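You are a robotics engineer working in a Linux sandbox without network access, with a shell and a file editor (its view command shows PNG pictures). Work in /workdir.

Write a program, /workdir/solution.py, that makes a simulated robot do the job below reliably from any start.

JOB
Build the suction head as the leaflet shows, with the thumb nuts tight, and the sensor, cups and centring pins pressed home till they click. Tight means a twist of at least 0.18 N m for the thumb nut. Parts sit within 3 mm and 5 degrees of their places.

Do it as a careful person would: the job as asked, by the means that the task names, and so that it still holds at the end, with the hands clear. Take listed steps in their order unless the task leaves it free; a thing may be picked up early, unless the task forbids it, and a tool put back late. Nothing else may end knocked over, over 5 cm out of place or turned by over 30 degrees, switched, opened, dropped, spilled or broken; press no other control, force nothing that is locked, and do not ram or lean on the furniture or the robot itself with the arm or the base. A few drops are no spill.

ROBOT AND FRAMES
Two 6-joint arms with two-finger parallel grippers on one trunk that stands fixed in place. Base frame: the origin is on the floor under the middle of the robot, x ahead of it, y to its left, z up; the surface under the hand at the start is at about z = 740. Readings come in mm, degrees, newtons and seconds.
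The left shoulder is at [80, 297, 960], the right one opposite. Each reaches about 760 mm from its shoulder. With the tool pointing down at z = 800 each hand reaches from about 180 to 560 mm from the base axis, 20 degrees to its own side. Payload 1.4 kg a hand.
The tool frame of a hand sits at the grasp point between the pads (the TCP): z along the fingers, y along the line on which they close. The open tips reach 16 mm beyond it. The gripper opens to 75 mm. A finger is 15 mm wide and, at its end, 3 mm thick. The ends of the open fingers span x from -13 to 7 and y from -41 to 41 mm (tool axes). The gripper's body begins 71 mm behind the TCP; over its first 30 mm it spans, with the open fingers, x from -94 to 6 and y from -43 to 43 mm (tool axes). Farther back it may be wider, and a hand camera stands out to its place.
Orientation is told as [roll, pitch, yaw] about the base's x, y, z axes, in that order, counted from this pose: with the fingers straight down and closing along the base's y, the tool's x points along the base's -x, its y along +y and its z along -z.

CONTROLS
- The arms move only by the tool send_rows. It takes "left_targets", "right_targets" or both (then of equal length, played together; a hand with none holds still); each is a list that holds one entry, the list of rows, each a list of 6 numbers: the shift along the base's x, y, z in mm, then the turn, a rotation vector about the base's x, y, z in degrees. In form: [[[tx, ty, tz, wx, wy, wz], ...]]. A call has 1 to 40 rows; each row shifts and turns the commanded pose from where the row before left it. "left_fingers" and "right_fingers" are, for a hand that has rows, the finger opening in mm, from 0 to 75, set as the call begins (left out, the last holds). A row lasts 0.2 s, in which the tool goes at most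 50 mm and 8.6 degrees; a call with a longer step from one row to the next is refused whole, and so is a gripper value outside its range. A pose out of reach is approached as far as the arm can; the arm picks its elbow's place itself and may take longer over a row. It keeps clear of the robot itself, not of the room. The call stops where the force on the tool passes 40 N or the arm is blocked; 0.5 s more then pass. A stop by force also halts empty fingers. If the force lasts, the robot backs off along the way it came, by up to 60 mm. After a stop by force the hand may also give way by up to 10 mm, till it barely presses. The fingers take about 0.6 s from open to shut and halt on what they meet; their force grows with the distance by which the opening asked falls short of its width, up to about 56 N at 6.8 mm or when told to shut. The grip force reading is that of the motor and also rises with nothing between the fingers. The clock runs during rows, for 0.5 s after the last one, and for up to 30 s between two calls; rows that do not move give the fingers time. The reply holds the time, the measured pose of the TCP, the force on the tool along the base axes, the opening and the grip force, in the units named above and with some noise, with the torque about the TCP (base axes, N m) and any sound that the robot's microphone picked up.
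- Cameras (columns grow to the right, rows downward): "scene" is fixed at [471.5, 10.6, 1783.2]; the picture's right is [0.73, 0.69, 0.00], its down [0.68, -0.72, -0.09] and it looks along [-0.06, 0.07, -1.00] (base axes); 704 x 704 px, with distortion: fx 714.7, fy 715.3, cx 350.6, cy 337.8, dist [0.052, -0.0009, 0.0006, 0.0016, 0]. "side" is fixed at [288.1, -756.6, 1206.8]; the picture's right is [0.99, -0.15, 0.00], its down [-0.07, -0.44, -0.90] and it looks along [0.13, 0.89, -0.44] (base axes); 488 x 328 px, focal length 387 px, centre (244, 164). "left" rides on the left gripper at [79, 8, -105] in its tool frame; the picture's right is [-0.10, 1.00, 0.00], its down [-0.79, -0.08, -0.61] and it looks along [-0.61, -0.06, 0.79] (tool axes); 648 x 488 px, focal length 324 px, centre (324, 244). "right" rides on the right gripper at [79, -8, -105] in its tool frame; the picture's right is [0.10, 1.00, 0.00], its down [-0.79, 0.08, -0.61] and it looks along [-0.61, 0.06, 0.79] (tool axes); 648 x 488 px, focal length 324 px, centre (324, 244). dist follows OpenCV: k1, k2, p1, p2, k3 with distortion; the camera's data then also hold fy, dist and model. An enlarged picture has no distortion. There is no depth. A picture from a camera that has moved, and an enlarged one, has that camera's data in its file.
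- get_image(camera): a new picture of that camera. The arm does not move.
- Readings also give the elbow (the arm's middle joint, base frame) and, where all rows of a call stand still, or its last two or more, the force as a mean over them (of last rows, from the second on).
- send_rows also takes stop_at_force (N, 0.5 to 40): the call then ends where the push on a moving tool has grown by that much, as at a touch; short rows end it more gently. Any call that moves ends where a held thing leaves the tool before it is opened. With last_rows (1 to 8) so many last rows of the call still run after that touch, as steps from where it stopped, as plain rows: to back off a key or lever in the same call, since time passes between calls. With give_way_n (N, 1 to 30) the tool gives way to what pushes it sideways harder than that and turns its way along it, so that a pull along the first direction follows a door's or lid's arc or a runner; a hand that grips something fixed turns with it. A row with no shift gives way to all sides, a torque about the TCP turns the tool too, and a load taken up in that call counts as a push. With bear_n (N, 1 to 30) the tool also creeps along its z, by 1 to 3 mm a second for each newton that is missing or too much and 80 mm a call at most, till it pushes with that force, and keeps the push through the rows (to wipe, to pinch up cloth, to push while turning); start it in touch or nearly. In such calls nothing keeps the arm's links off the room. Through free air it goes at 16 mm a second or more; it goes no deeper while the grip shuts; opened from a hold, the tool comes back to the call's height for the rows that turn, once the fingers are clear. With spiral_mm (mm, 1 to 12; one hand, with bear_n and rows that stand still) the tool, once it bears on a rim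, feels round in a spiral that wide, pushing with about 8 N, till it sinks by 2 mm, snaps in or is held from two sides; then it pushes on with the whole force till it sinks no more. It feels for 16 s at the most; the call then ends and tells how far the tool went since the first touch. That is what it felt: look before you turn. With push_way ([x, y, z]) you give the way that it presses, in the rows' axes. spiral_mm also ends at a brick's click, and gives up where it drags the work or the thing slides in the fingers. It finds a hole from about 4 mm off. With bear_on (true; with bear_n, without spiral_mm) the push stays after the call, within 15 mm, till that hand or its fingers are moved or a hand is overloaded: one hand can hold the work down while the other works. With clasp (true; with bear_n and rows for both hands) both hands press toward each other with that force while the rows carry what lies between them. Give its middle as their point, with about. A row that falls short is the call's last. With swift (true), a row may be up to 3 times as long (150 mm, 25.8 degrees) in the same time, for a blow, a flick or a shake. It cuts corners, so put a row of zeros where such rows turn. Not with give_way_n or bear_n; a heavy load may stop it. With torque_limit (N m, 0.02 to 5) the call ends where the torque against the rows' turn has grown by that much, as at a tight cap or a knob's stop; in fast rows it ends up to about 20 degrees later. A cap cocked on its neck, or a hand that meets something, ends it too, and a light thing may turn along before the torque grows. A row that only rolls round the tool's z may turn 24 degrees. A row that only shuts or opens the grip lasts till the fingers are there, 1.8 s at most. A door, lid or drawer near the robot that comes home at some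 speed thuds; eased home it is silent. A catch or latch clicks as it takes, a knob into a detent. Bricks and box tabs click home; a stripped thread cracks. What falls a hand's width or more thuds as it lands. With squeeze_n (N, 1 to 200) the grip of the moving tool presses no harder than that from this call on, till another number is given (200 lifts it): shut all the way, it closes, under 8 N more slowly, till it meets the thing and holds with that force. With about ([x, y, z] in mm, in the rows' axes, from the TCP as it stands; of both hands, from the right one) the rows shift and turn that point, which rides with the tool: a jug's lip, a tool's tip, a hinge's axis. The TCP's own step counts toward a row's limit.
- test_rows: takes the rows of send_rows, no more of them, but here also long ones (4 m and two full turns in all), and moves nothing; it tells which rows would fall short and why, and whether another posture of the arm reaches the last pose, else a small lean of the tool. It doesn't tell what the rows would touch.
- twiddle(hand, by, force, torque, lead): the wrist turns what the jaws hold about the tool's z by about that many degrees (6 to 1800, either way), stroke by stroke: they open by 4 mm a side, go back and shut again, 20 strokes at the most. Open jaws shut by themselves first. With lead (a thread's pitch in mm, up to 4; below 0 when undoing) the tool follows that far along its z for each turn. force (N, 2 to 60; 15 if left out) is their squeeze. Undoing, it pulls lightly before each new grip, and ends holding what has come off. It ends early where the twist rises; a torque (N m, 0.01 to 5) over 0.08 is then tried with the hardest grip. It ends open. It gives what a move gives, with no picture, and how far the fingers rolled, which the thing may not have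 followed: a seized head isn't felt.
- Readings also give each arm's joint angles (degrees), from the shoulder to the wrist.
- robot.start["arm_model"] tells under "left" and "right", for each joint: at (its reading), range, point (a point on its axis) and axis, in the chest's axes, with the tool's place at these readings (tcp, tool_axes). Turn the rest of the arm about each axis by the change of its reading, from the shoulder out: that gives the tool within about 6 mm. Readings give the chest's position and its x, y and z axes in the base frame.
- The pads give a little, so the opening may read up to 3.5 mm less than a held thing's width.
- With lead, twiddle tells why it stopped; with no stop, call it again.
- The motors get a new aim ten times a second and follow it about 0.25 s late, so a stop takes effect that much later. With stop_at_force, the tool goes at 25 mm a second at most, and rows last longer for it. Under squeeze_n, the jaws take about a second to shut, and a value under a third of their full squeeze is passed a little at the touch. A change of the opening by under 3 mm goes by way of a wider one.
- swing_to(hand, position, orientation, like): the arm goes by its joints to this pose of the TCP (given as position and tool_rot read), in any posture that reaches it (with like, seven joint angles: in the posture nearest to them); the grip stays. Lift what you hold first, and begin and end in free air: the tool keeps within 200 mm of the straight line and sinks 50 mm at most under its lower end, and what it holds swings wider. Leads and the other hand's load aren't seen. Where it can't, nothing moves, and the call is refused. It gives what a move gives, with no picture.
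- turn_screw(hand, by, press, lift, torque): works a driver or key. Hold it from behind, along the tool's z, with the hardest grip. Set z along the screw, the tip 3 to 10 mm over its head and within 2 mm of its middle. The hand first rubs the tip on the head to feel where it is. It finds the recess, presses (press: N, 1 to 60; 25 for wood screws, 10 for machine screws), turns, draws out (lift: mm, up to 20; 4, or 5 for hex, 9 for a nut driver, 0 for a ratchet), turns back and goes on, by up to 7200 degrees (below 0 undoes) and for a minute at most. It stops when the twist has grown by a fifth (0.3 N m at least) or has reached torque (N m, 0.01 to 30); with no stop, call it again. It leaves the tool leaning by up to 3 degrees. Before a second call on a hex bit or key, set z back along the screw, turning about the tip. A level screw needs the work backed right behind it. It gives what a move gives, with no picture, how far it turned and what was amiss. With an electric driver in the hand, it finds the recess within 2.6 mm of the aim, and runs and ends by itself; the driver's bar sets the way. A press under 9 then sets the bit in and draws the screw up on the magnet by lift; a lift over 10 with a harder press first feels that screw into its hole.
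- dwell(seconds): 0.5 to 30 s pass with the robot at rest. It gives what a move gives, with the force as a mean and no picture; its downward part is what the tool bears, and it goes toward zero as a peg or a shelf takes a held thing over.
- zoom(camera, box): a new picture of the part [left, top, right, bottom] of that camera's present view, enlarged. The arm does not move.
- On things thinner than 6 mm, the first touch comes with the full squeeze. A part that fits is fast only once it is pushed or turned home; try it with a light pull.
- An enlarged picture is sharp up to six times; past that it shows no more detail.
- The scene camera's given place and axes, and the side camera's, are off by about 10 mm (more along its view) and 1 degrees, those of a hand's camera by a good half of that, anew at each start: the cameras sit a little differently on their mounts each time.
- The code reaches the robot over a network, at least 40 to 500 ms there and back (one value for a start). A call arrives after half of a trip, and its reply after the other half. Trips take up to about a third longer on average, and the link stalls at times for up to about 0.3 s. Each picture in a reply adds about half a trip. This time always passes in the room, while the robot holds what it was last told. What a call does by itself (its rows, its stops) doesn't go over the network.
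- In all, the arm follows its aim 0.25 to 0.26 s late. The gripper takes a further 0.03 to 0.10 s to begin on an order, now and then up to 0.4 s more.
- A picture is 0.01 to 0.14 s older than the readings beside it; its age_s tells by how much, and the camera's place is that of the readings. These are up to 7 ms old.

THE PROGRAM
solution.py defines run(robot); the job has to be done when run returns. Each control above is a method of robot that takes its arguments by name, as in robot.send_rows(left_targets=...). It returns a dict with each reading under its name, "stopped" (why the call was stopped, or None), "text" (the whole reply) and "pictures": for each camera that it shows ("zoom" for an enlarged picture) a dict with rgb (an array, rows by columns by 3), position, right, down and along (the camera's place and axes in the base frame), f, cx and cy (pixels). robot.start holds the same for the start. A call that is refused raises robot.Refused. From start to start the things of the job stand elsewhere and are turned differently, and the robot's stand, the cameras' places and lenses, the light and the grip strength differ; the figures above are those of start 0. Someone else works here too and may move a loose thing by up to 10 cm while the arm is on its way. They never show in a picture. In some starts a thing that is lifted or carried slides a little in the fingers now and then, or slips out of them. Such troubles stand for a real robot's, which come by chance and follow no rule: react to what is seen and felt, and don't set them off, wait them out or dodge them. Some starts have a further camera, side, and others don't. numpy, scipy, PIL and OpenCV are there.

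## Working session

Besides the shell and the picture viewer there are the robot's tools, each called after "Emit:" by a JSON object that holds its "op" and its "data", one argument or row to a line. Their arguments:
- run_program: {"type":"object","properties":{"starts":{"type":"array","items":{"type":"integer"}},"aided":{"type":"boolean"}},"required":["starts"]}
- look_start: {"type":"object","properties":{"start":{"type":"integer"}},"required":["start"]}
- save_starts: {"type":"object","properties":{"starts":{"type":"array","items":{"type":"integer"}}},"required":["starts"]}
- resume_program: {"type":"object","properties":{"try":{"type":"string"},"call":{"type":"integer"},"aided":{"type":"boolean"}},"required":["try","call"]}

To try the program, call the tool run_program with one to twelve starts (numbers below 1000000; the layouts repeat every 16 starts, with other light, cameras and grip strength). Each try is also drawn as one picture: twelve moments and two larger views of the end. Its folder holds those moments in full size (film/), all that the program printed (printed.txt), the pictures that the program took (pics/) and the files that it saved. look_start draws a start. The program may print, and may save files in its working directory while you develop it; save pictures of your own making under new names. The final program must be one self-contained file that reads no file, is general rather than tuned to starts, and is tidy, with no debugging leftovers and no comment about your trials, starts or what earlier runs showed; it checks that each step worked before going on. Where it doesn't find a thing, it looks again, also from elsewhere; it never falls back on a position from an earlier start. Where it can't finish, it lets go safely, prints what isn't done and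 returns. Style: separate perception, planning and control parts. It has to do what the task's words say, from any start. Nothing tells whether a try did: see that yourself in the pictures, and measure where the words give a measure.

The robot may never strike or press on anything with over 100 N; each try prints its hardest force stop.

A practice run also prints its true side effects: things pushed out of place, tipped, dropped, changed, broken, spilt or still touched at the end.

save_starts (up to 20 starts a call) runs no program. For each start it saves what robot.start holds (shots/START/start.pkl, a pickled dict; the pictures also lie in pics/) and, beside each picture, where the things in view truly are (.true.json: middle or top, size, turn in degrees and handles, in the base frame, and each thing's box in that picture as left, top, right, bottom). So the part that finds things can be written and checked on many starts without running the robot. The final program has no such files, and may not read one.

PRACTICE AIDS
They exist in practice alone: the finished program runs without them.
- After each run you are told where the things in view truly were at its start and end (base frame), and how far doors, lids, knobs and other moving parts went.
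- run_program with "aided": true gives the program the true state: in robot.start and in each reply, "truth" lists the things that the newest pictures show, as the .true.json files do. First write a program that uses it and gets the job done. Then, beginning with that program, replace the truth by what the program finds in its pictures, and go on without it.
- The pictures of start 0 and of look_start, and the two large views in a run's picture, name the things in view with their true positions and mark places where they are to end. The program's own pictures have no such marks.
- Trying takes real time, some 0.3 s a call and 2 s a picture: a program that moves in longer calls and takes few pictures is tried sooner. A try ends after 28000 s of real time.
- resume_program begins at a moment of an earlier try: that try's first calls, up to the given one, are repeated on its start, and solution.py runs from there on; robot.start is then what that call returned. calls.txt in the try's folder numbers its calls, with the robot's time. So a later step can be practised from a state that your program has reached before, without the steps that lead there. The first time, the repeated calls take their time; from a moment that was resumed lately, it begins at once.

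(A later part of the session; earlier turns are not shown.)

Emit:
{"op": "run_program", "data": {
  "starts": [80,81,82,83,84,85,86,87,88,89]
}}

```text
start 80: the program ran to its end; ended at 2801 s after 1579 calls; force stops 0; side effects: none; picture: runs/020_start80/film.png
truly, at the start (base frame, mm): suction head frame middle [410.0, 55.0, 785.0], turned 75.0 degrees; vacuum block middle [566.0, -177.0, 766.0], turned 88.0 degrees; spacer sleeve middle [525.0, 411.0, 762.0], turned -169.0 degrees; spacer sleeve middle [258.0, 249.0, 762.0], turned 111.0 degrees; spacer sleeve middle [475.0, 250.0, 762.0], turned 10.0 degrees; spacer sleeve middle [242.0, 287.0, 762.0], turned -161.0 degrees; cup rail middle [252.0, 70.0, 756.0], turned -82.0 degrees; cup rail middle [561.0, 93.0, 756.0], turned 86.0 degrees; tray sensor middle [495.0, -210.0, 793.0], turned 90.0 degrees; thumb nut middle [416.0, 445.0, 748.0], turned -91.0 degrees; thumb nut middle [350.0, 358.0, 760.0], turned 170.0 degrees; thumb nut middle [220.0, 336.0, 748.0], turned -50.0 degrees; thumb nut middle [466.0, 411.0, 748.0], turned -88.0 degrees; suction cup middle [421.0, -256.0, 754.0], turned -15.0 degrees; suction cup middle [315.0, -251.0, 754.0], turned 164.0 degrees; suction cup middle [259.0, -98.0, 754.0], turned 109.0 degrees
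truly, at the end (base frame, mm): suction head frame middle [400.0, 28.0, 785.0], turned 56.0 degrees; vacuum block middle [385.0, 5.0, 774.0], turned 56.0 degrees; spacer sleeve middle [390.0, -86.0, 776.0], turned 143.0 degrees; spacer sleeve middle [299.0, -24.0, 776.0], turned 155.0 degrees; spacer sleeve middle [502.0, 80.0, 776.0], turned -8.0 degrees; spacer sleeve middle [410.0, 142.0, 776.0], turned 95.0 degrees; cup rail middle [354.0, 58.0, 815.0], turned 56.0 degrees; cup rail middle [446.0, -3.0, 815.0], turned 56.0 degrees; tray sensor middle [421.0, 60.0, 795.0], turned 114.0 degrees; thumb nut middle [390.0, -85.0, 823.0], turned -138.0 degrees; thumb nut middle [350.0, 358.0, 760.0], turned 170.0 degrees; thumb nut middle [220.0, 336.0, 748.0], turned -50.0 degrees; thumb nut middle [466.0, 411.0, 748.0], turned -88.0 degrees; suction cup middle [421.0, -256.0, 754.0], turned -15.0 degrees; suction cup middle [315.0, -251.0, 754.0], turned 164.0 degrees; suction cup middle [259.0, -98.0, 754.0], turned 109.0 degrees
TROUBLE 286 Astray('the thumb nut is not where it was')
TROUBLE 416 Trouble('the thumb nut does not go down')
TROUBLE 461 Trouble('the thumb nut does not go down')
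TROUBLE 505 Trouble('the thumb nut does not go down')
TROUBLE 549 Trouble('the thumb nut does not go down')
TROUBLE 593 Trouble('the thumb nut does not go down')
TROUBLE 637 Trouble('the thumb nut does not go down')
TROUBLE 682 Trouble('the thumb nut does not go down')
TROUBLE 726 Trouble('the thumb nut does not go down')
TROUBLE 770 Trouble('the thumb nut does not go down')
TROUBLE 814 Trouble('the thumb nut does not go down')
TROUBLE 858 Trouble('the thumb nut does not go down')
TROUBLE 902 Trouble('the thumb nut does not go down')
TROUBLE 946 Trouble('the thumb nut does not go down')
TROUBLE 990 Trouble('the thumb nut does not go down')
TROUBLE 1034 Trouble('the thumb nut does not go down')
TROUBLE 1078 Trouble('the thumb nut does not go down')
TROUBLE 1122 Trouble('the thumb nut does not go down')
TROUBLE 1166 Trouble('the thumb nut does not go down')
TROUBLE 1210 Trouble('the thumb nut does not go down')
TROUBLE 1254 Trouble('the thumb nut does not go down')
TROUBLE 1298 Trouble('the thumb nut does not go down')
TROUBLE 1342 Trouble('the thumb nut does not go down')
TROUBLE 1386 Trouble('the thumb nut does not go down')
TROUBLE 1430 Trouble('the thumb nut does not go down')
TROUBLE 1474 Trouble('the thumb nut does not go down')
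TROUBLE 1518 Trouble('the thumb nut does not go down')
TROUBLE 1578 Trouble('the thumb nut does not go down')
cpu 446 calls 1579
END 8 of 20, t 2800.6

start 81: the program ran to its end; ended at 2400 s after 1044 calls; force stops 0; side effects: none; picture: runs/020_start81/film.png
truly, at the start (base frame, mm): suction head frame middle [446.0, 37.0, 785.0], turned -87.0 degrees; vacuum block middle [294.0, -274.0, 766.0], turned -47.0 degrees; spacer sleeve middle [386.0, 410.0, 762.0], turned 53.0 degrees; spacer sleeve middle [397.0, 250.0, 762.0], turned -88.0 degrees; spacer sleeve middle [407.0, 187.0, 762.0], turned 174.0 degrees; spacer sleeve middle [620.0, 52.0, 762.0], turned 68.0 degrees; cup rail middle [325.0, 109.0, 756.0], turned 83.0 degrees; cup rail middle [567.0, 32.0, 756.0], turned -93.0 degrees; tray sensor middle [517.0, -221.0, 793.0], turned 87.0 degrees; thumb nut middle [620.0, 250.0, 748.0], turned -58.0 degrees; thumb nut middle [274.0, 372.0, 748.0], turned 138.0 degrees; thumb nut middle [511.0, 247.0, 748.0], turned 149.0 degrees; thumb nut middle [635.0, 196.0, 748.0], turned -139.0 degrees; suction cup middle [491.0, -160.0, 766.0], turned -66.0 degrees; suction cup middle [474.0, -262.0, 754.0], turned 166.0 degrees; suction cup middle [347.0, -211.0, 766.0], turned 152.0 degrees
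truly, at the end (base frame, mm): suction head frame middle [454.0, 26.0, 785.0], turned -86.0 degrees; vacuum block middle [314.0, -395.0, 758.0], turned 116.0 degrees; spacer sleeve middle [502.0, 129.0, 776.0], turned -36.0 degrees; spacer sleeve middle [392.0, 122.0, 776.0], turned 70.0 degrees; spacer sleeve middle [515.0, -71.0, 776.0], turned -135.0 degrees; spacer sleeve middle [405.0, -78.0, 776.0], turned 85.0 degrees; cup rail middle [509.0, 30.0, 815.0], turned 94.0 degrees; cup rail middle [399.0, 23.0, 815.0], turned -86.0 degrees; tray sensor middle [456.0, -12.0, 795.0], turned 101.0 degrees; thumb nut middle [501.0, 130.0, 823.0], turned -41.0 degrees; thumb nut middle [392.0, 122.0, 823.0], turned 154.0 degrees; thumb nut middle [406.0, -78.0, 823.0], turned -112.0 degrees; thumb nut middle [515.0, -70.0, 823.0], turned 178.0 degrees; suction cup middle [509.0, 30.0, 837.0], turned -75.0 degrees; suction cup middle [402.0, -32.0, 837.0], turned -159.0 degrees; suction cup middle [505.0, 85.0, 837.0], turned 168.0 degrees
TROUBLE 55 Astray('the sensor is not where it was')
TROUBLE 57 Blocked('stopped in row 8 (right hand): the held thing left the tool; the commanded pose is now the measured o
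TROUBLE 163 Astray('the fingers did not get the spacer sleeve')
cpu 317 calls 1044
END 20 of 20, t 2400.0

start 82: the program ran to its end; ended at 1033 s after 529 calls; force stops 0; side effects: none; picture: runs/020_start82/film.png
truly, at the start (base frame, mm): suction head frame middle [479.0, 15.0, 785.0], turned -90.0 degrees; vacuum block middle [598.0, -296.0, 772.0], turned 94.0 degrees; spacer sleeve middle [593.0, 316.0, 762.0], turned -145.0 degrees; spacer sleeve middle [278.0, 180.0, 762.0], turned -135.0 degrees; spacer sleeve middle [384.0, 340.0, 762.0], turned -90.0 degrees; spacer sleeve middle [587.0, 142.0, 762.0], turned 55.0 degrees; cup rail middle [297.0, -48.0, 756.0], turned -84.0 degrees; cup rail middle [594.0, -27.0, 756.0], turned 84.0 degrees; tray sensor middle [551.0, -301.0, 793.0], turned 92.0 degrees; thumb nut middle [492.0, 326.0, 748.0], turned -100.0 degrees; thumb nut middle [267.0, 314.0, 748.0], turned 141.0 degrees; thumb nut middle [542.0, 265.0, 760.0], turned -180.0 degrees; thumb nut middle [266.0, 103.0, 748.0], turned 94.0 degrees; suction cup middle [372.0, -405.0, 754.0], turned -73.0 degrees; suction cup middle [562.0, -367.0, 754.0], turned -21.0 degrees; suction cup middle [486.0, -321.0, 766.0], turned 144.0 degrees
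truly, at the end (base frame, mm): suction head frame middle [479.0, 15.0, 785.0], turned -90.0 degrees; vacuum block middle [478.0, 43.0, 774.0], turned -90.0 degrees; spacer sleeve middle [425.0, -86.0, 776.0], turned 172.0 degrees; spacer sleeve middle [535.0, -85.0, 776.0], turned 179.0 degrees; spacer sleeve middle [423.0, 114.0, 776.0], turned -119.0 degrees; spacer sleeve middle [533.0, 115.0, 776.0], turned 145.0 degrees; cup rail middle [294.0, -50.0, 756.0], turned -84.0 degrees; cup rail middle [534.0, 16.0, 815.0], turned 90.0 degrees; tray sensor middle [479.0, -23.0, 795.0], turned 116.0 degrees; thumb nut middle [492.0, 326.0, 748.0], turned -100.0 degrees; thumb nut middle [267.0, 314.0, 748.0], turned 141.0 degrees; thumb nut middle [542.0, 265.0, 760.0], turned -180.0 degrees; thumb nut middle [266.0, 103.0, 748.0], turned 94.0 degrees; suction cup middle [372.0, -405.0, 754.0], turned -73.0 degrees; suction cup middle [562.0, -367.0, 754.0], turned -21.0 degrees; suction cup middle [486.0, -321.0, 766.0], turned 144.0 degrees
TROUBLE 258 Lost('the part has left the fingers')
TROUBLE 276 Astray('no cup rail can be taken')
TROUBLE 286 Astray('no cup rail can be taken')
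TROUBLE 295 Astray('no cup rail can be taken')
TROUBLE 304 Astray('no cup rail can be taken')
TROUBLE 313 Astray('no cup rail can be taken')
TROUBLE 322 Astray('no cup rail can be taken')
TROUBLE 331 Astray('no cup rail can be taken')
TROUBLE 340 Astray('no cup rail can be taken')
TROUBLE 349 Astray('no cup rail can be taken')
TROUBLE 358 Astray('no cup rail can be taken')
TROUBLE 367 Astray('no cup rail can be taken')
TROUBLE 376 Astray('no cup rail can be taken')
TROUBLE 385 Astray('no cup rail can be taken')
TROUBLE 394 Astray('no cup rail can be taken')
TROUBLE 403 Astray('no cup rail can be taken')
TROUBLE 412 Astray('no cup rail can be taken')
TROUBLE 421 Astray('no cup rail can be taken')
TROUBLE 430 Astray('no cup rail can be taken')
TROUBLE 439 Astray('no cup rail can be taken')
TROUBLE 448 Astray('no cup rail can be taken')
TROUBLE 457 Astray('no cup rail can be taken')
TROUBLE 466 Astray('no cup rail can be taken')
TROUBLE 475 Astray('no cup rail can be taken')
TROUBLE 484 Astray('no cup rail can be taken')
TROUBLE 493 Astray('no cup rail can be taken')
TROUBLE 502 Astray('no cup rail can be taken')
TROUBLE 511 Astray('no cup rail can be taken')
TROUBLE 520 Astray('no cup rail can be taken')
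TROUBLE 529 Astray('no cup rail can be taken')
cpu 500 calls 529
END 7 of 20, t 562.3

start 83: the program ran to its end; ended at 2888 s after 1375 calls; force stops 0; side effects: none; picture: runs/020_start83/film.png
truly, at the start (base frame, mm): suction head frame middle [428.0, -78.0, 785.0], turned -91.0 degrees; vacuum block middle [541.0, -245.0, 769.0], turned 57.0 degrees; spacer sleeve middle [635.0, 104.0, 762.0], turned 62.0 degrees; spacer sleeve middle [618.0, -6.0, 762.0], turned -176.0 degrees; spacer sleeve middle [498.0, 259.0, 762.0], turned -155.0 degrees; spacer sleeve middle [650.0, 168.0, 762.0], turned -134.0 degrees; cup rail middle [307.0, -109.0, 756.0], turned -97.0 degrees; cup rail middle [580.0, -75.0, 756.0], turned -90.0 degrees; tray sensor middle [545.0, -360.0, 793.0], turned 90.0 degrees; thumb nut middle [294.0, 84.0, 748.0], turned 1.0 degrees; thumb nut middle [567.0, 97.0, 760.0], turned -146.0 degrees; thumb nut middle [426.0, 227.0, 748.0], turned 91.0 degrees; thumb nut middle [586.0, 264.0, 748.0], turned -98.0 degrees; suction cup middle [284.0, -265.0, 754.0], turned 32.0 degrees; suction cup middle [556.0, -413.0, 754.0], turned 74.0 degrees; suction cup middle [501.0, -411.0, 754.0], turned 89.0 degrees
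truly, at the end (base frame, mm): suction head frame middle [429.0, -77.0, 785.0], turned -93.0 degrees; vacuum block middle [431.0, -50.0, 774.0], turned 87.0 degrees; spacer sleeve middle [369.0, -174.0, 776.0], turned 83.0 degrees; spacer sleeve middle [478.0, -180.0, 776.0], turned 172.0 degrees; spacer sleeve middle [381.0, 26.0, 776.0], turned -159.0 degrees; spacer sleeve middle [489.0, 20.0, 776.0], turned -106.0 degrees; cup rail middle [484.0, -80.0, 815.0], turned -93.0 degrees; cup rail middle [375.0, -74.0, 815.0], turned -93.0 degrees; tray sensor middle [427.0, -115.0, 795.0], turned 121.0 degrees; thumb nut middle [478.0, -180.0, 823.0], turned 7.0 degrees; thumb nut middle [380.0, 26.0, 823.0], turned -47.0 degrees; thumb nut middle [368.0, -174.0, 823.0], turned 158.0 degrees; thumb nut middle [490.0, 19.0, 823.0], turned -74.0 degrees; suction cup middle [378.0, -19.0, 837.0], turned 82.0 degrees; suction cup middle [484.0, -80.0, 837.0], turned 113.0 degrees; suction cup middle [481.0, -135.0, 837.0], turned 128.0 degrees
TROUBLE 35 Astray('the fingers did not get the vacuum block')
  trouble at the seat Trouble('the vacuum block does not go onto its seat')
TROUBLE 148 Trouble('the vacuum block does not go onto its seat')
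  trouble at the seat Trouble('the vacuum block does not go onto its seat')
TROUBLE 227 Trouble('the vacuum block does not go onto its seat')
  trouble at the seat Trouble('the vacuum block does not go onto its seat')
TROUBLE 309 Trouble('the vacuum block does not go onto its seat')
  trouble at the seat Trouble('the vacuum block does not go onto its seat')
TROUBLE 391 Trouble('the vacuum block does not go onto its seat')
cpu 428 calls 1375
END 20 of 20, t 2887.6

start 84: the program ran to its end; ended at 3008 s after 1624 calls; force stops 0; side effects: none; picture: runs/020_start84/film.png
truly, at the start (base frame, mm): suction head frame middle [420.0, 158.0, 785.0], turned -97.0 degrees; vacuum block middle [484.0, -13.0, 769.0], turned -31.0 degrees; spacer sleeve middle [469.0, 370.0, 774.0], turned -123.0 degrees; spacer sleeve middle [595.0, 350.0, 762.0], turned 53.0 degrees; spacer sleeve middle [397.0, 470.0, 748.0], turned 0.0 degrees; spacer sleeve middle [506.0, 473.0, 748.0], turned 180.0 degrees; cup rail middle [283.0, 137.0, 756.0], turned -96.0 degrees; cup rail middle [540.0, 140.0, 756.0], turned 92.0 degrees; tray sensor middle [525.0, -124.0, 793.0], turned 95.0 degrees; thumb nut middle [581.0, 437.0, 748.0], turned -84.0 degrees; thumb nut middle [589.0, 129.0, 748.0], turned -7.0 degrees; thumb nut middle [239.0, 474.0, 748.0], turned 64.0 degrees; thumb nut middle [546.0, 484.0, 748.0], turned -75.0 degrees; suction cup middle [215.0, 147.0, 754.0], turned 28.0 degrees; suction cup middle [266.0, -52.0, 754.0], turned -75.0 degrees; suction cup middle [387.0, 6.0, 754.0], turned -158.0 degrees
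truly, at the end (base frame, mm): suction head frame middle [413.0, 157.0, 785.0], turned -100.0 degrees; vacuum block middle [418.0, 185.0, 774.0], turned -100.0 degrees; spacer sleeve middle [342.0, 68.0, 776.0], turned -180.0 degrees; spacer sleeve middle [485.0, 246.0, 776.0], turned 52.0 degrees; spacer sleeve middle [451.0, 49.0, 776.0], turned -109.0 degrees; spacer sleeve middle [376.0, 264.0, 776.0], turned -46.0 degrees; cup rail middle [359.0, 166.0, 815.0], turned -100.0 degrees; cup rail middle [467.0, 147.0, 815.0], turned -100.0 degrees; tray sensor middle [407.0, 119.0, 795.0], turned 122.0 degrees; thumb nut middle [342.0, 68.0, 823.0], turned -74.0 degrees; thumb nut middle [376.0, 265.0, 823.0], turned 116.0 degrees; thumb nut middle [485.0, 246.0, 823.0], turned 45.0 degrees; thumb nut middle [450.0, 49.0, 824.0], turned 65.0 degrees; suction cup middle [368.0, 220.0, 837.0], turned 27.0 degrees; suction cup middle [266.0, -52.0, 754.0], turned -75.0 degrees; suction cup middle [387.0, 6.0, 754.0], turned -158.0 degrees
TROUBLE 90 Astray('the fingers did not get the spacer sleeve')
  trouble at the seat Trouble('the suction cup does not go onto its seat')
TROUBLE 918 Trouble('the suction cup does not go onto its seat')
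  trouble at the seat Trouble('the suction cup does not go onto its seat')
TROUBLE 996 Trouble('the suction cup does not go onto its seat')
  trouble at the seat Trouble('the suction cup does not go onto its seat')
TROUBLE 1077 Trouble('the suction cup does not go onto its seat')
  trouble at the seat Trouble('the suction cup does not go onto its seat')
TROUBLE 1152 Trouble('the suction cup does not go onto its seat')
cpu 476 calls 1624
END 12 of 20, t 3008.2

start 85: the program ran to its end; ended at 2413 s after 1181 calls; force stops 1, the hardest at 42 N; side effects: none; picture: runs/020_start85/film.png
truly, at the start (base frame, mm): suction head frame middle [456.0, 63.0, 785.0], turned -92.0 degrees; vacuum block middle [586.0, -290.0, 760.0], turned -140.0 degrees; spacer sleeve middle [632.0, 338.0, 748.0], turned 89.0 degrees; spacer sleeve middle [572.0, 223.0, 762.0], turned -47.0 degrees; spacer sleeve middle [405.0, 299.0, 774.0], turned -151.0 degrees; spacer sleeve middle [505.0, 412.0, 762.0], turned 8.0 degrees; cup rail middle [340.0, 67.0, 756.0], turned -92.0 degrees; cup rail middle [606.0, 78.0, 756.0], turned -94.0 degrees; tray sensor middle [545.0, -210.0, 793.0], turned 90.0 degrees; thumb nut middle [570.0, 396.0, 751.0], turned 6.0 degrees; thumb nut middle [342.0, 452.0, 748.0], turned -66.0 degrees; thumb nut middle [332.0, 284.0, 760.0], turned -145.0 degrees; thumb nut middle [422.0, 430.0, 748.0], turned -157.0 degrees; suction cup middle [525.0, -270.0, 754.0], turned 76.0 degrees; suction cup middle [611.0, -77.0, 754.0], turned -115.0 degrees; suction cup middle [291.0, -106.0, 754.0], turned -98.0 degrees
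truly, at the end (base frame, mm): suction head frame middle [454.0, 63.0, 785.0], turned -91.0 degrees; vacuum block middle [454.0, 92.0, 774.0], turned -91.0 degrees; spacer sleeve middle [398.0, -36.0, 776.0], turned -16.0 degrees; spacer sleeve middle [511.0, 162.0, 776.0], turned -79.0 degrees; spacer sleeve middle [508.0, -37.0, 776.0], turned 166.0 degrees; spacer sleeve middle [401.0, 163.0, 776.0], turned 1.0 degrees; cup rail middle [510.0, 63.0, 815.0], turned -91.0 degrees; cup rail middle [399.0, 63.0, 815.0], turned -91.0 degrees; tray sensor middle [454.0, 25.0, 795.0], turned 126.0 degrees; thumb nut middle [398.0, -36.0, 823.0], turned 142.0 degrees; thumb nut middle [510.0, 163.0, 823.0], turned -74.0 degrees; thumb nut middle [508.0, -37.0, 823.0], turned -104.0 degrees; thumb nut middle [400.0, 164.0, 823.0], turned 156.0 degrees; suction cup middle [399.0, 63.0, 837.0], turned 103.0 degrees; suction cup middle [510.0, 63.0, 837.0], turned -115.0 degrees; suction cup middle [509.0, 8.0, 837.0], turned -132.0 degrees
  trouble at the seat Trouble('the spacer sleeve sits askew')
TROUBLE 131 Trouble('the spacer sleeve sits askew')
cpu 320 calls 1181
END 20 of 20, t 2413.3

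start 86: the program ran to its end; ended at 1117 s after 529 calls; force stops 0; side effects: none; picture: runs/020_start86/film.png
truly, at the start (base frame, mm): suction head frame middle [507.0, 4.0, 785.0], turned -89.0 degrees; vacuum block middle [682.0, -233.0, 760.0], turned -103.0 degrees; spacer sleeve middle [644.0, 194.0, 774.0], turned 178.0 degrees; spacer sleeve middle [622.0, 146.0, 762.0], turned -168.0 degrees; spacer sleeve middle [336.0, 247.0, 762.0], turned -137.0 degrees; spacer sleeve middle [389.0, 310.0, 762.0], turned 93.0 degrees; cup rail middle [360.0, 11.0, 756.0], turned -84.0 degrees; cup rail middle [631.0, -66.0, 756.0], turned -93.0 degrees; tray sensor middle [576.0, -335.0, 793.0], turned 89.0 degrees; thumb nut middle [407.0, 240.0, 760.0], turned 35.0 degrees; thumb nut middle [339.0, 194.0, 748.0], turned -123.0 degrees; thumb nut middle [560.0, 321.0, 748.0], turned -70.0 degrees; thumb nut middle [620.0, 268.0, 760.0], turned 156.0 degrees; suction cup middle [355.0, -339.0, 766.0], turned -151.0 degrees; suction cup middle [468.0, -180.0, 754.0], turned 151.0 degrees; suction cup middle [519.0, -306.0, 766.0], turned 90.0 degrees
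truly, at the end (base frame, mm): suction head frame middle [507.0, 4.0, 785.0], turned -89.0 degrees; vacuum block middle [507.0, 32.0, 774.0], turned -89.0 degrees; spacer sleeve middle [644.0, 194.0, 774.0], turned 178.0 degrees; spacer sleeve middle [454.0, -97.0, 776.0], turned -146.0 degrees; spacer sleeve middle [336.0, 247.0, 762.0], turned -137.0 degrees; spacer sleeve middle [389.0, 310.0, 762.0], turned 93.0 degrees; cup rail middle [360.0, 11.0, 756.0], turned -84.0 degrees; cup rail middle [631.0, -66.0, 756.0], turned -93.0 degrees; tray sensor middle [508.0, -34.0, 795.0], turned 128.0 degrees; thumb nut middle [407.0, 240.0, 760.0], turned 35.0 degrees; thumb nut middle [339.0, 194.0, 748.0], turned -123.0 degrees; thumb nut middle [560.0, 321.0, 748.0], turned -70.0 degrees; thumb nut middle [621.0, 270.0, 760.0], turned 162.0 degrees; suction cup middle [355.0, -339.0, 766.0], turned -151.0 degrees; suction cup middle [468.0, -180.0, 754.0], turned 151.0 degrees; suction cup middle [519.0, -306.0, 766.0], turned 90.0 degrees
TROUBLE 122 Astray('the spacer sleeve is not where it was')
TROUBLE 135 Astray('the spacer sleeve is not where it was')
TROUBLE 148 Astray('the spacer sleeve is not where it was')
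TROUBLE 161 Astray('the spacer sleeve is not where it was')
TROUBLE 174 Astray('the spacer sleeve is not where it was')
TROUBLE 191 Astray('the fingers did not get the spacer sleeve')
TROUBLE 210 Astray('the fingers did not get the spacer sleeve')
TROUBLE 223 Astray('the spacer sleeve is not where it was')
TROUBLE 236 Astray('the spacer sleeve is not where it was')
TROUBLE 256 Astray('the fingers did not get the spacer sleeve')
TROUBLE 269 Astray('the spacer sleeve is not where it was')
TROUBLE 282 Astray('the spacer sleeve is not where it was')
TROUBLE 295 Astray('the spacer sleeve is not where it was')
TROUBLE 313 Astray('the fingers did not get the spacer sleeve')
TROUBLE 331 Astray('the fingers did not get the spacer sleeve')
TROUBLE 344 Astray('the spacer sleeve is not where it was')
TROUBLE 357 Astray('the spacer sleeve is not where it was')
TROUBLE 370 Astray('the spacer sleeve is not where it was')
TROUBLE 383 Astray('the spacer sleeve is not where it was')
TROUBLE 396 Astray('the spacer sleeve is not where it was')
TROUBLE 409 Astray('the spacer sleeve is not where it was')
TROUBLE 422 Astray('the spacer sleeve is not where it was')
TROUBLE 436 Astray('the spacer sleeve is not where it was')
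TROUBLE 449 Astray('the spacer sleeve is not where it was')
TROUBLE 462 Astray('the spacer sleeve is not where it was')
TROUBLE 475 Astray('the spacer sleeve is not where it was')
TROUBLE 489 Astray('the spacer sleeve is not where it was')
TROUBLE 502 Astray('the spacer sleeve is not where it was')
TROUBLE 515 Astray('the spacer sleeve is not where it was')
TROUBLE 528 Astray('the spacer sleeve is not where it was')
cpu 609 calls 529
END 3 of 20, t 1117.1

start 87: the program ran to its end; ended at 3125 s after 1449 calls; force stops 0; side effects: none; picture: runs/020_start87/film.png
truly, at the start (base frame, mm): suction head frame middle [500.0, -75.0, 785.0], turned -90.0 degrees; vacuum block middle [418.0, -237.0, 768.0], turned 131.0 degrees; spacer sleeve middle [418.0, 92.0, 762.0], turned 46.0 degrees; spacer sleeve middle [659.0, 112.0, 762.0], turned 99.0 degrees; spacer sleeve middle [454.0, 313.0, 748.0], turned 171.0 degrees; spacer sleeve middle [314.0, 222.0, 762.0], turned 164.0 degrees; cup rail middle [371.0, -17.0, 756.0], turned -89.0 degrees; cup rail middle [665.0, -57.0, 756.0], turned 95.0 degrees; tray sensor middle [595.0, -360.0, 793.0], turned 90.0 degrees; thumb nut middle [322.0, 89.0, 748.0], turned 156.0 degrees; thumb nut middle [528.0, 128.0, 748.0], turned -24.0 degrees; thumb nut middle [586.0, 81.0, 748.0], turned -144.0 degrees; thumb nut middle [695.0, 248.0, 751.0], turned 33.0 degrees; suction cup middle [363.0, -445.0, 754.0], turned -136.0 degrees; suction cup middle [573.0, -237.0, 754.0], turned -159.0 degrees; suction cup middle [348.0, -336.0, 755.0], turned -135.0 degrees
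truly, at the end (base frame, mm): suction head frame middle [499.0, -75.0, 785.0], turned -92.0 degrees; vacuum block middle [499.0, -47.0, 774.0], turned 88.0 degrees; spacer sleeve middle [550.0, -177.0, 776.0], turned 35.0 degrees; spacer sleeve middle [440.0, -173.0, 776.0], turned 17.0 degrees; spacer sleeve middle [556.0, 23.0, 776.0], turned 111.0 degrees; spacer sleeve middle [447.0, 26.0, 776.0], turned 112.0 degrees; cup rail middle [444.0, -74.0, 815.0], turned -92.0 degrees; cup rail middle [554.0, -77.0, 815.0], turned 88.0 degrees; tray sensor middle [497.0, -113.0, 795.0], turned 119.0 degrees; thumb nut middle [440.0, -174.0, 823.0], turned 110.0 degrees; thumb nut middle [550.0, -177.0, 823.0], turned 32.0 degrees; thumb nut middle [557.0, 23.0, 823.0], turned -116.0 degrees; thumb nut middle [447.0, 26.0, 823.0], turned 59.0 degrees; suction cup middle [444.0, -74.0, 837.0], turned -91.0 degrees; suction cup middle [442.0, -129.0, 837.0], turned 22.0 degrees; suction cup middle [446.0, -19.0, 837.0], turned -102.0 degrees
TROUBLE 205 Astray('the cup rail is not where it was')
  trouble at the seat Trouble('the suction cup does not go onto its seat')
TROUBLE 895 Trouble('the suction cup does not go onto its seat')
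  trouble at the seat Trouble('the suction cup does not go onto its seat')
TROUBLE 1098 Trouble('the suction cup does not go onto its seat')
  trouble at the seat Trouble('the suction cup does not go onto its seat')
TROUBLE 1184 Trouble('the suction cup does not go onto its seat')
  trouble at the seat Trouble('the centring pin does not go onto its seat')
TROUBLE 1376 Trouble('the centring pin does not go onto its seat')
cpu 424 calls 1449
END 20 of 20, t 3124.7

start 88: the program ran to its end; ended at 3081 s after 1519 calls; force stops 0; side effects: none; picture: runs/020_start88/film.png
truly, at the start (base frame, mm): suction head frame middle [439.0, 30.0, 785.0], turned -94.0 degrees; vacuum block middle [454.0, -319.0, 767.0], turned 73.0 degrees; spacer sleeve middle [584.0, 161.0, 762.0], turned 140.0 degrees; spacer sleeve middle [526.0, 287.0, 774.0], turned -46.0 degrees; spacer sleeve middle [302.0, 204.0, 762.0], turned -29.0 degrees; spacer sleeve middle [626.0, 275.0, 762.0], turned 10.0 degrees; cup rail middle [277.0, 54.0, 756.0], turned 92.0 degrees; cup rail middle [582.0, -12.0, 756.0], turned -74.0 degrees; tray sensor middle [545.0, -260.0, 793.0], turned 90.0 degrees; thumb nut middle [619.0, 235.0, 748.0], turned 25.0 degrees; thumb nut middle [439.0, 201.0, 748.0], turned 41.0 degrees; thumb nut middle [321.0, 279.0, 760.0], turned 148.0 degrees; thumb nut middle [349.0, 392.0, 748.0], turned 93.0 degrees; suction cup middle [283.0, -177.0, 754.0], turned 92.0 degrees; suction cup middle [609.0, -328.0, 754.0], turned 17.0 degrees; suction cup middle [266.0, -267.0, 754.0], turned -165.0 degrees
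truly, at the end (base frame, mm): suction head frame middle [437.0, 32.0, 785.0], turned -99.0 degrees; vacuum block middle [441.0, 59.0, 774.0], turned -99.0 degrees; spacer sleeve middle [506.0, 122.0, 776.0], turned 117.0 degrees; spacer sleeve middle [397.0, 138.0, 776.0], turned -13.0 degrees; spacer sleeve middle [476.0, -75.0, 776.0], turned -98.0 degrees; spacer sleeve middle [367.0, -59.0, 776.0], turned -36.0 degrees; cup rail middle [382.0, 39.0, 815.0], turned 81.0 degrees; cup rail middle [491.0, 23.0, 815.0], turned -99.0 degrees; tray sensor middle [431.0, -6.0, 795.0], turned 123.0 degrees; thumb nut middle [367.0, -59.0, 823.0], turned 30.0 degrees; thumb nut middle [397.0, 139.0, 823.0], turned 38.0 degrees; thumb nut middle [476.0, -76.0, 823.0], turned 172.0 degrees; thumb nut middle [506.0, 122.0, 823.0], turned 29.0 degrees; suction cup middle [500.0, 78.0, 837.0], turned 146.0 degrees; suction cup middle [491.0, 23.0, 837.0], turned 58.0 degrees; suction cup middle [380.0, -39.0, 829.0], turned 31.0 degrees
  trouble at the seat Trouble('the suction cup does not go onto its seat')
TROUBLE 824 Trouble('the suction cup does not go onto its seat')
  trouble at the seat Trouble('the suction cup does not go onto its seat')
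TROUBLE 1036 Trouble('the suction cup does not go onto its seat')
  trouble at the seat Trouble('a pose is out of reach')
TROUBLE 1129 Trouble('a pose is out of reach')
TROUBLE 1241 Astray('the suction cup is not on its seat')
TROUBLE 1286 Astray('no suction cup can be taken')
TROUBLE 1295 Astray('no suction cup can be taken')
TROUBLE 1303 Astray('no suction cup can be taken')
TROUBLE 1311 Astray('no suction cup can be taken')
TROUBLE 1319 Astray('no suction cup can be taken')
TROUBLE 1327 Astray('no suction cup can be taken')
TROUBLE 1335 Astray('no suction cup can be taken')
TROUBLE 1343 Astray('no suction cup can be taken')
TROUBLE 1351 Astray('no suction cup can be taken')
TROUBLE 1359 Astray('no suction cup can be taken')
TROUBLE 1367 Astray('no suction cup can be taken')
TROUBLE 1375 Astray('no suction cup can be taken')
TROUBLE 1383 Astray('no suction cup can be taken')
TROUBLE 1391 Astray('no suction cup can be taken')
TROUBLE 1399 Astray('no suction cup can be taken')
TROUBLE 1407 Astray('no suction cup can be taken')
TROUBLE 1415 Astray('no suction cup can be taken')
TROUBLE 1423 Astray('no suction cup can be taken')
TROUBLE 1431 Astray('no suction cup can be taken')
TROUBLE 1439 Astray('no suction cup can be taken')
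TROUBLE 1447 Astray('no suction cup can be taken')
TROUBLE 1455 Astray('no suction cup can be taken')
TROUBLE 1463 Astray('no suction cup can be taken')
TROUBLE 1471 Astray('no suction cup can be taken')
TROUBLE 1479 Astray('no suction cup can be taken')
TROUBLE 1487 Astray('no suction cup can be taken')
TROUBLE 1495 Astray('no suction cup can be taken')
TROUBLE 1503 Astray('no suction cup can be taken')
TROUBLE 1511 Astray('no suction cup can be taken')
TROUBLE 1519 Astray('no suction cup can be taken')
cpu 781 calls 1519
END 17 of 20, t 2644.9

start 89: the program ran to its end; ended at 2352 s after 1019 calls; force stops 0; side effects: none; picture: runs/020_start89/film.png
truly, at the start (base frame, mm): suction head frame middle [470.0, 125.0, 785.0], turned -93.0 degrees; vacuum block middle [313.0, -65.0, 772.0], turned 50.0 degrees; spacer sleeve middle [321.0, 482.0, 762.0], turned 112.0 degrees; spacer sleeve middle [278.0, 418.0, 762.0], turned 3.0 degrees; spacer sleeve middle [487.0, 316.0, 774.0], turned 143.0 degrees; spacer sleeve middle [576.0, 401.0, 774.0], turned 130.0 degrees; cup rail middle [287.0, 129.0, 756.0], turned 97.0 degrees; cup rail middle [580.0, 154.0, 756.0], turned -89.0 degrees; tray sensor middle [545.0, -160.0, 793.0], turned 90.0 degrees; thumb nut middle [511.0, 453.0, 748.0], turned -153.0 degrees; thumb nut middle [623.0, 418.0, 748.0], turned 104.0 degrees; thumb nut middle [369.0, 499.0, 748.0], turned -158.0 degrees; thumb nut middle [354.0, 151.0, 748.0], turned 177.0 degrees; suction cup middle [604.0, -167.0, 754.0], turned -36.0 degrees; suction cup middle [524.0, -234.0, 754.0], turned -156.0 degrees; suction cup middle [338.0, -205.0, 754.0], turned 8.0 degrees
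truly, at the end (base frame, mm): suction head frame middle [471.0, 125.0, 785.0], turned -93.0 degrees; vacuum block middle [473.0, 153.0, 774.0], turned 87.0 degrees; spacer sleeve middle [532.0, 222.0, 776.0], turned 57.0 degrees; spacer sleeve middle [411.0, 28.0, 776.0], turned 175.0 degrees; spacer sleeve middle [422.0, 228.0, 776.0], turned 132.0 degrees; spacer sleeve middle [521.0, 22.0, 776.0], turned 132.0 degrees; cup rail middle [417.0, 128.0, 815.0], turned 87.0 degrees; cup rail middle [526.0, 122.0, 815.0], turned -93.0 degrees; tray sensor middle [469.0, 87.0, 795.0], turned 125.0 degrees; thumb nut middle [532.0, 222.0, 823.0], turned 153.0 degrees; thumb nut middle [411.0, 28.0, 823.0], turned 136.0 degrees; thumb nut middle [422.0, 228.0, 823.0], turned -153.0 degrees; thumb nut middle [520.0, 22.0, 823.0], turned -154.0 degrees; suction cup middle [414.0, 73.0, 837.0], turned 13.0 degrees; suction cup middle [524.0, 67.0, 837.0], turned -128.0 degrees; suction cup middle [526.0, 122.0, 837.0], turned 73.0 degrees
cpu 275 calls 1019
END 20 of 20, t 2351.7
```

```bash
cd /workdir
cat > lg.sh <<'E'
#!/bin/bash
# lg.sh run from to [v]: log between checkpoints
awk -v a=$2 -v b=$3 '/^CK /{n=$2} n>=a&&n<=b' /workdir/runs/$1/log.txt | if [ -n "$4" ]; then cat; else grep -v '^   ' | grep -v '^  frame 0.[6-9]\|^  learnt'; fi | cut -c1-${W:-170}
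E
chmod +x lg.sh; ./lg.sh 020_start81 0 100 | head -70
```

```text
CK 2
  scene frame 0.89
SURVEY 13 23 [450.7  46.1 740. ] [(1.07, 'pin tray'), (1.13, 'sensor tray')]
  mount 0.9 [ 2.4 -4.4  6.2  0.1  0.   0. ]
  pic 15 cal
  pic 17 cal
  pic 19 cal
  mount 0.88 [ 2.1 -1.1  0.  -0.   0.1  0.2]
  pic 22 cal
  pic 24 cal
  pic 26 cal
ROUTE vacuum block [ 307.9 -261.1  745.4] [-28.   0.  14.] right 0.9 75.2
  find vacuum block 0.85 490 [(0.94, 20), (0.94, 20), (0.94, 20), (0.94, 20), (0.26, 4), (0.12, 13), (0.2, 2)] was 21 off [-0.7 -5.2  1.7]
  pic 29 find
  take right 0.9 [-0.4 -4.3  1.2 -0.6 -0.2 -0.3] slant 12 open 52.0
  grip 35.9 [ 0.2  0.1  0.4 -0.1 -0.1  0. ] [ 0.7  0.   0.2  0.  -0.2 -0. ]
CK 32
 LEG seat 0.0 90.7
  sight vacuum block 0.7 379 [1.2 0.1 1.7 0.1 1.7 0. ] along 0.7 sd [0.5 0.1 0.6 0.3 0.2 0.2]
  pic 35 seat
  misses [[3.87, -2.83, 25.77], [3.68, -2.82, 26.95]] tilt 1.8
  sight vacuum block 0.7 378 [ 0.   0.   0.1 -0.1  0.1 -0. ] along 0.2 sd [0.3 0.1 0.5 0.3 0.2 0.2]
  pic 38 seat
  misses [[-1.39, -0.29, 16.95], [-1.36, -0.29, 17.14]] tilt 0.4
  dipped 0.79 [[-0.22, 0.36, -1.33], [-0.97, 0.31, -0.91]]
  pushed [[0.11, -1.11, -5.61], [0.17, -1.1, -5.72]]
  sight vacuum block 0.71 377 [-0.  -0.   0.   0.   0.2  0. ] along 0.0 sd [0.4 0.1 0.5 0.3 0.2 0.2]
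  pic 45 seat
  misses [[0.04, -0.99, 6.72], [0.18, -0.98, 6.75]] tilt 0.4
  slid [[-1.1, 0.9, 0.9], [-1.1, 0.9, 0.9]] 
  sight vacuum block 0.83 430 [ 0.1  0.4 -0.7  0.   0.2 -0.1] along 0.0 sd [0.4 0.1 0.3 0.3 0.2 0.2]
  pic 51 done
  inspect True [[0.08, 0.46, 0.21], [0.08, 0.4, 0.08]] tilt 0.2
SEAT vacuum block 0.2 True  121
CK 51
ROUTE sensor [ 525.6 -210.8  750.8] [38.  0. 14.] right 0.0 120.8
  resync [  84.   66.   26.  -49. -160.   36.]
  find sensor 0.42 233 [(0.63, 1), (0.66, 1), (0.3, 150), (0.3, 150), (0.33, 28), (0.34, 28), (0.34, 28)] was 1 off [ -1.8 -11.1   0.2]
  pic 55 find
TROUBLE 55 Astray('the sensor is not where it was')
CK 55
  #56 send_rows t=133.8 stopped in row 8 (right hand): the held thing left the tool; the commanded pose is now the measured one
TROUBLE 57 Blocked('stopped in row 8 (right hand): the held thing left the tool; the commanded pose is now the measured o
CK 58
  scene frame 0.79
SURVEY 68 23 [459.5  34.2 740. ] [(1.08, 'pin tray'), (1.1, 'suction cup')]
ROUTE sensor [ 511.1 -310.   750.3] [38.  0. 14.] right 0.0 140.1
  find sensor 0.74 208 [(0.91, 1), (0.91, 1), (0.01, 178), (0.92, 1), (0.21, 44), (0.92, 1), (-0.21, 67)] was 0 off [-2.6 -1.8  1.2]
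  pic 71 find
  take right 0.1 [-1.5 -0.8  1.5 -0.3 -2.1 -5.5] slant 0 open 26.0
  grip 10.5 [-1.4 -0.8  0.3 -0.   0.2  0.1] [-0.3 -1.3  0.  -0.3  0.  -0.1]
CK 74
 LEG seat 0.0 176.0
  sight sensor 0.78 182 [ 1.7 -0.  -0.7 -0.1  1.2  0. ] along -1.9 sd [0.6 0.1 0.8 0.7 0.5 2.2]
  pic 77 seat
  misses [[0.55, 0.72, 37.91]] tilt 0.7
  sight sensor 0.75 181 [ 0.1  0.  -0.2 -0.   0.   0. ] along -0.5 sd [0.4 0.1 0.6 0.7 0.4 2.2]
  pic 80 seat
  misses [[0.37, -1.04, 26.36]] tilt 0.2
  dipped 0.5 [[-0.01, -0.9, -1.7]]
  pushed [[0.31, 0.47, -4.47]]
  slid [[-0.7, 0.2, 8.0]] 
  slid [[0.4, -0.9, 1.5]] 
  slid [[-0.5, 0.4, 0.8]] 
  #88 send_rows t=200.6 heard: snap
  pressed 6 [[-1.0, -0.7, -1.1]] [-0.5, -0.5, 7.5] snap
  sight sensor 0.74 217 [-0.1  0.   0.5  1.5  0.8 -0. ] along -0.3 sd [0.2 0.4 0.5 0.7 0.4 0.5]
  pic 93 done
  inspect True [[-0.07, 0.01, 0.85]] tilt 1.7
SEAT sensor 0.9 True snap 205
```

```bash
cd /workdir && for s in 80 81 82 83 84 85 86 87 88 89; do echo -n "$s $(date -r runs/020_start$s/log.txt +%H:%M) "; done; echo; ./lg.sh 020_start80 290 460 | grep -v '^  pic\|^  sight' | sed -n '1,62p'
```

```text
80 10:47 81 10:33 82 09:59 83 10:46 84 11:07 85 10:35 86 10:01 87 10:59 88 11:03 89 10:32 
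CK 304
 LEG seat 0.5 563.9
  misses [[1.02, 0.89, 31.68]] tilt 0.2
  misses [[0.61, -0.65, 22.97]] tilt 0.2
  dipped 0.06 [[-0.06, 1.61, -2.26]]
  pushed [[-0.76, 0.23, -6.01]] 
  turned 135 [[1.0, 1.12, -7.32]] 
  pulled 0.4  [-4.4, 3.2, -3.1]
  inspect True [[0.31, 0.65, 7.84]] tilt 0.2
SEAT thumb nut 7.8 False  592
CK 320
SCREW right 0.22 210 10
  inspect True [[0.15, 0.17, 8.63]] tilt 0.7
SEAT thumb nut 8.6 False  608
 stroke 209 True [-0.  9. -3.  1. -4.  8.] 8.63  620.9
 stroke 210 True [ 1. 10. -6.  4. -4.  8.] 7.9  638.5
 stroke 209 True [ 2.  9. -5.  5. -3.  9.] 7.17  656.0
  inspect True [[0.1, 0.04, 6.35]] tilt 0.7
 stroke 210 True [ 2.  8. -7.  5. -3. 10.] 6.35  676.5
 stroke 210 True [ 0.  7. -5.  3. -1.  8.] 5.62  693.9
 stroke 210 True [  1.  11. -10.   7.  -3.   7.] 4.9  711.4
  inspect True [[0.08, -0.02, 4.32]] tilt 0.6
 stroke 210 True [  1.  11. -10.   8.  -3.   8.] 4.32  731.8
 stroke 209 True [ 0. 10. -8.  7. -4.  9.] 3.59  749.8
 stroke 210 True [ 1.  9. -7.  5. -3.  9.] 2.87  767.7
  inspect True [[0.03, 0.05, 2.12]] tilt 0.5
  #378 send_rows t=787.6 stopped in row 25 (right hand): the torque grew by the amount asked; the commanded pose is now the measured one
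 stroke 181 False [-1.  0. -0.  0. -0. -1.] 2.12  788.4
  inspect True [[0.05, 0.02, 1.74]] tilt 0.5
  #386 send_rows t=801.3 stopped in row 3 (right hand): the torque grew by the amount asked; the commanded pose is now the measured one
 stroke 11 False [ 0.  0. -0.  1.  0.  0.] 1.74  802.2
  inspect True [[0.06, 0.0, 1.79]] tilt 0.6
  #394 send_rows t=810.9 stopped in row 3 (right hand): the torque grew by the amount asked; the commanded pose is now the measured one
 stroke 3 False [ 0. -0.  1.  1. -1. -0.] 1.79  811.8
  inspect True [[0.05, 0.02, 1.74]] tilt 0.6
  #402 send_rows t=820.5 stopped in row 3 (right hand): the torque grew by the amount asked; the commanded pose is now the measured one
 stroke 2 False [ 0.  1. -1.  3. -1. -0.] 1.74  821.3
  inspect True [[0.07, 0.01, 1.76]] tilt 0.6
  #410 send_rows t=830.9 stopped in row 3 (right hand): the torque grew by the amount asked; the commanded pose is now the measured one
 stroke 2 False [ 0. -1.  0. -1. -0. -1.] 1.76  831.7
  inspect True [[0.06, -0.01, 1.79]] tilt 0.6
TROUBLE 416 Trouble('the thumb nut does not go down')
CK 416
SCREW right 0.22 210 10
  resync [ -5.   3. 132. -38. -17. -18.]
  inspect True [[-0.03, 0.14, 1.82]] tilt 0.6
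SEAT thumb nut 1.8 False  840
  #423 send_rows t=847.8 stopped in row 3 (right hand): the torque grew by the amount asked; the commanded pose is now the measured one
 stroke 3 False [ 0. -0.  0. -1. -0. -1.] 1.82  848.6
  inspect True [[0.06, -0.02, 1.88]] tilt 0.6
  #431 send_rows t=857.5 stopped in row 3 (right hand): the torque grew by the amount asked; the commanded pose is now the measured one
 stroke 4 False [ 1.  0. -0.  1.  0. -1.] 1.88  858.4
  inspect True [[0.07, -0.02, 1.87]] tilt 0.6
  #439 send_rows t=867.7 stopped in row 3 (right hand): the torque grew by the amount asked; the commanded pose is now the measured one
 stroke 4 False [ 1. -0.  0.  1.  0. -1.] 1.87  868.5
  inspect True [[0.08, 0.0, 1.79]] tilt 0.6
  #447 send_rows t=877.9 stopped in row 3 (right hand): the torque grew by the amount asked; the commanded pose is now the measured one
 stroke 6 False [ 0.  0. -1.  2. -1. -1.] 1.79  878.7
  inspect True [[0.08, -0.02, 1.88]] tilt 0.6
  #455 send_rows t=887.6 stopped in row 3 (right hand): the torque grew by the amount asked; the commanded pose is now the measured one
 stroke 4 False [ 0. -0.  1. -0. -0.  0.] 1.88  888.4
  inspect True [[0.08, -0.03, 1.89]] tilt 0.7
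```

```bash
cd /workdir && ./lg.sh 020_start80 416 416 v | head -12; ./lg.sh 020_start84 830 917 | grep -v '^  pic' | head -48; ls runs/020_start80/o04[12]*; ls runs/020_start84/o08[4-9]*
```

```text
CK 416
SCREW right 0.22 210 10
   go [ -5.   3. 132. -38. -17. -18.] [ 11. -78.  46.  19. -42. -42.] [-4.3 -2.4 -5.8]
  resync [ -5.   3. 132. -38. -17. -18.]
  frame 0.78 1444 tool [-0.4  0.3 -0.2 -0.1 -0.1  0.1] place [ 0.6 -1.1 -0.6]
  sight thumb nut 0.86 308 [-0.   0.1  0.  -0.6  0.1  0. ] along 0.3 sd [0.1 0.3 0.5 0.3 0.3 0.5]
  pic 420 done
  inspect True [[-0.03, 0.14, 1.82]] tilt 0.6
SEAT thumb nut 1.8 False  840
   go [-6. 15. -5. -3. -2.  2.] [ -9.  76.  46. -49.  16.  26.] [ 0.2 -0.4 -0.9]
  #423 send_rows t=847.8 stopped in row 3 (right hand): the torque grew by the amount asked; the commanded pose is now the measured one
   go [   244.     17.    -57.    135.  -2039. -20546.] [ 10.  74. -39.  19. -42.  26.] [ 0.8 -7.2 -0.4]
runs/020_start80/o0416done.jpg
runs/020_start80/o0420done.jpg
runs/020_start80/o0429done.jpg
runs/020_start84/o0846seat.jpg
runs/020_start84/o0852seat.jpg
runs/020_start84/o0864seat.jpg
runs/020_start84/o0871seat.jpg
runs/020_start84/o0883seat.jpg
runs/020_start84/o0890seat.jpg
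runs/020_start84/o0896seat.jpg
```

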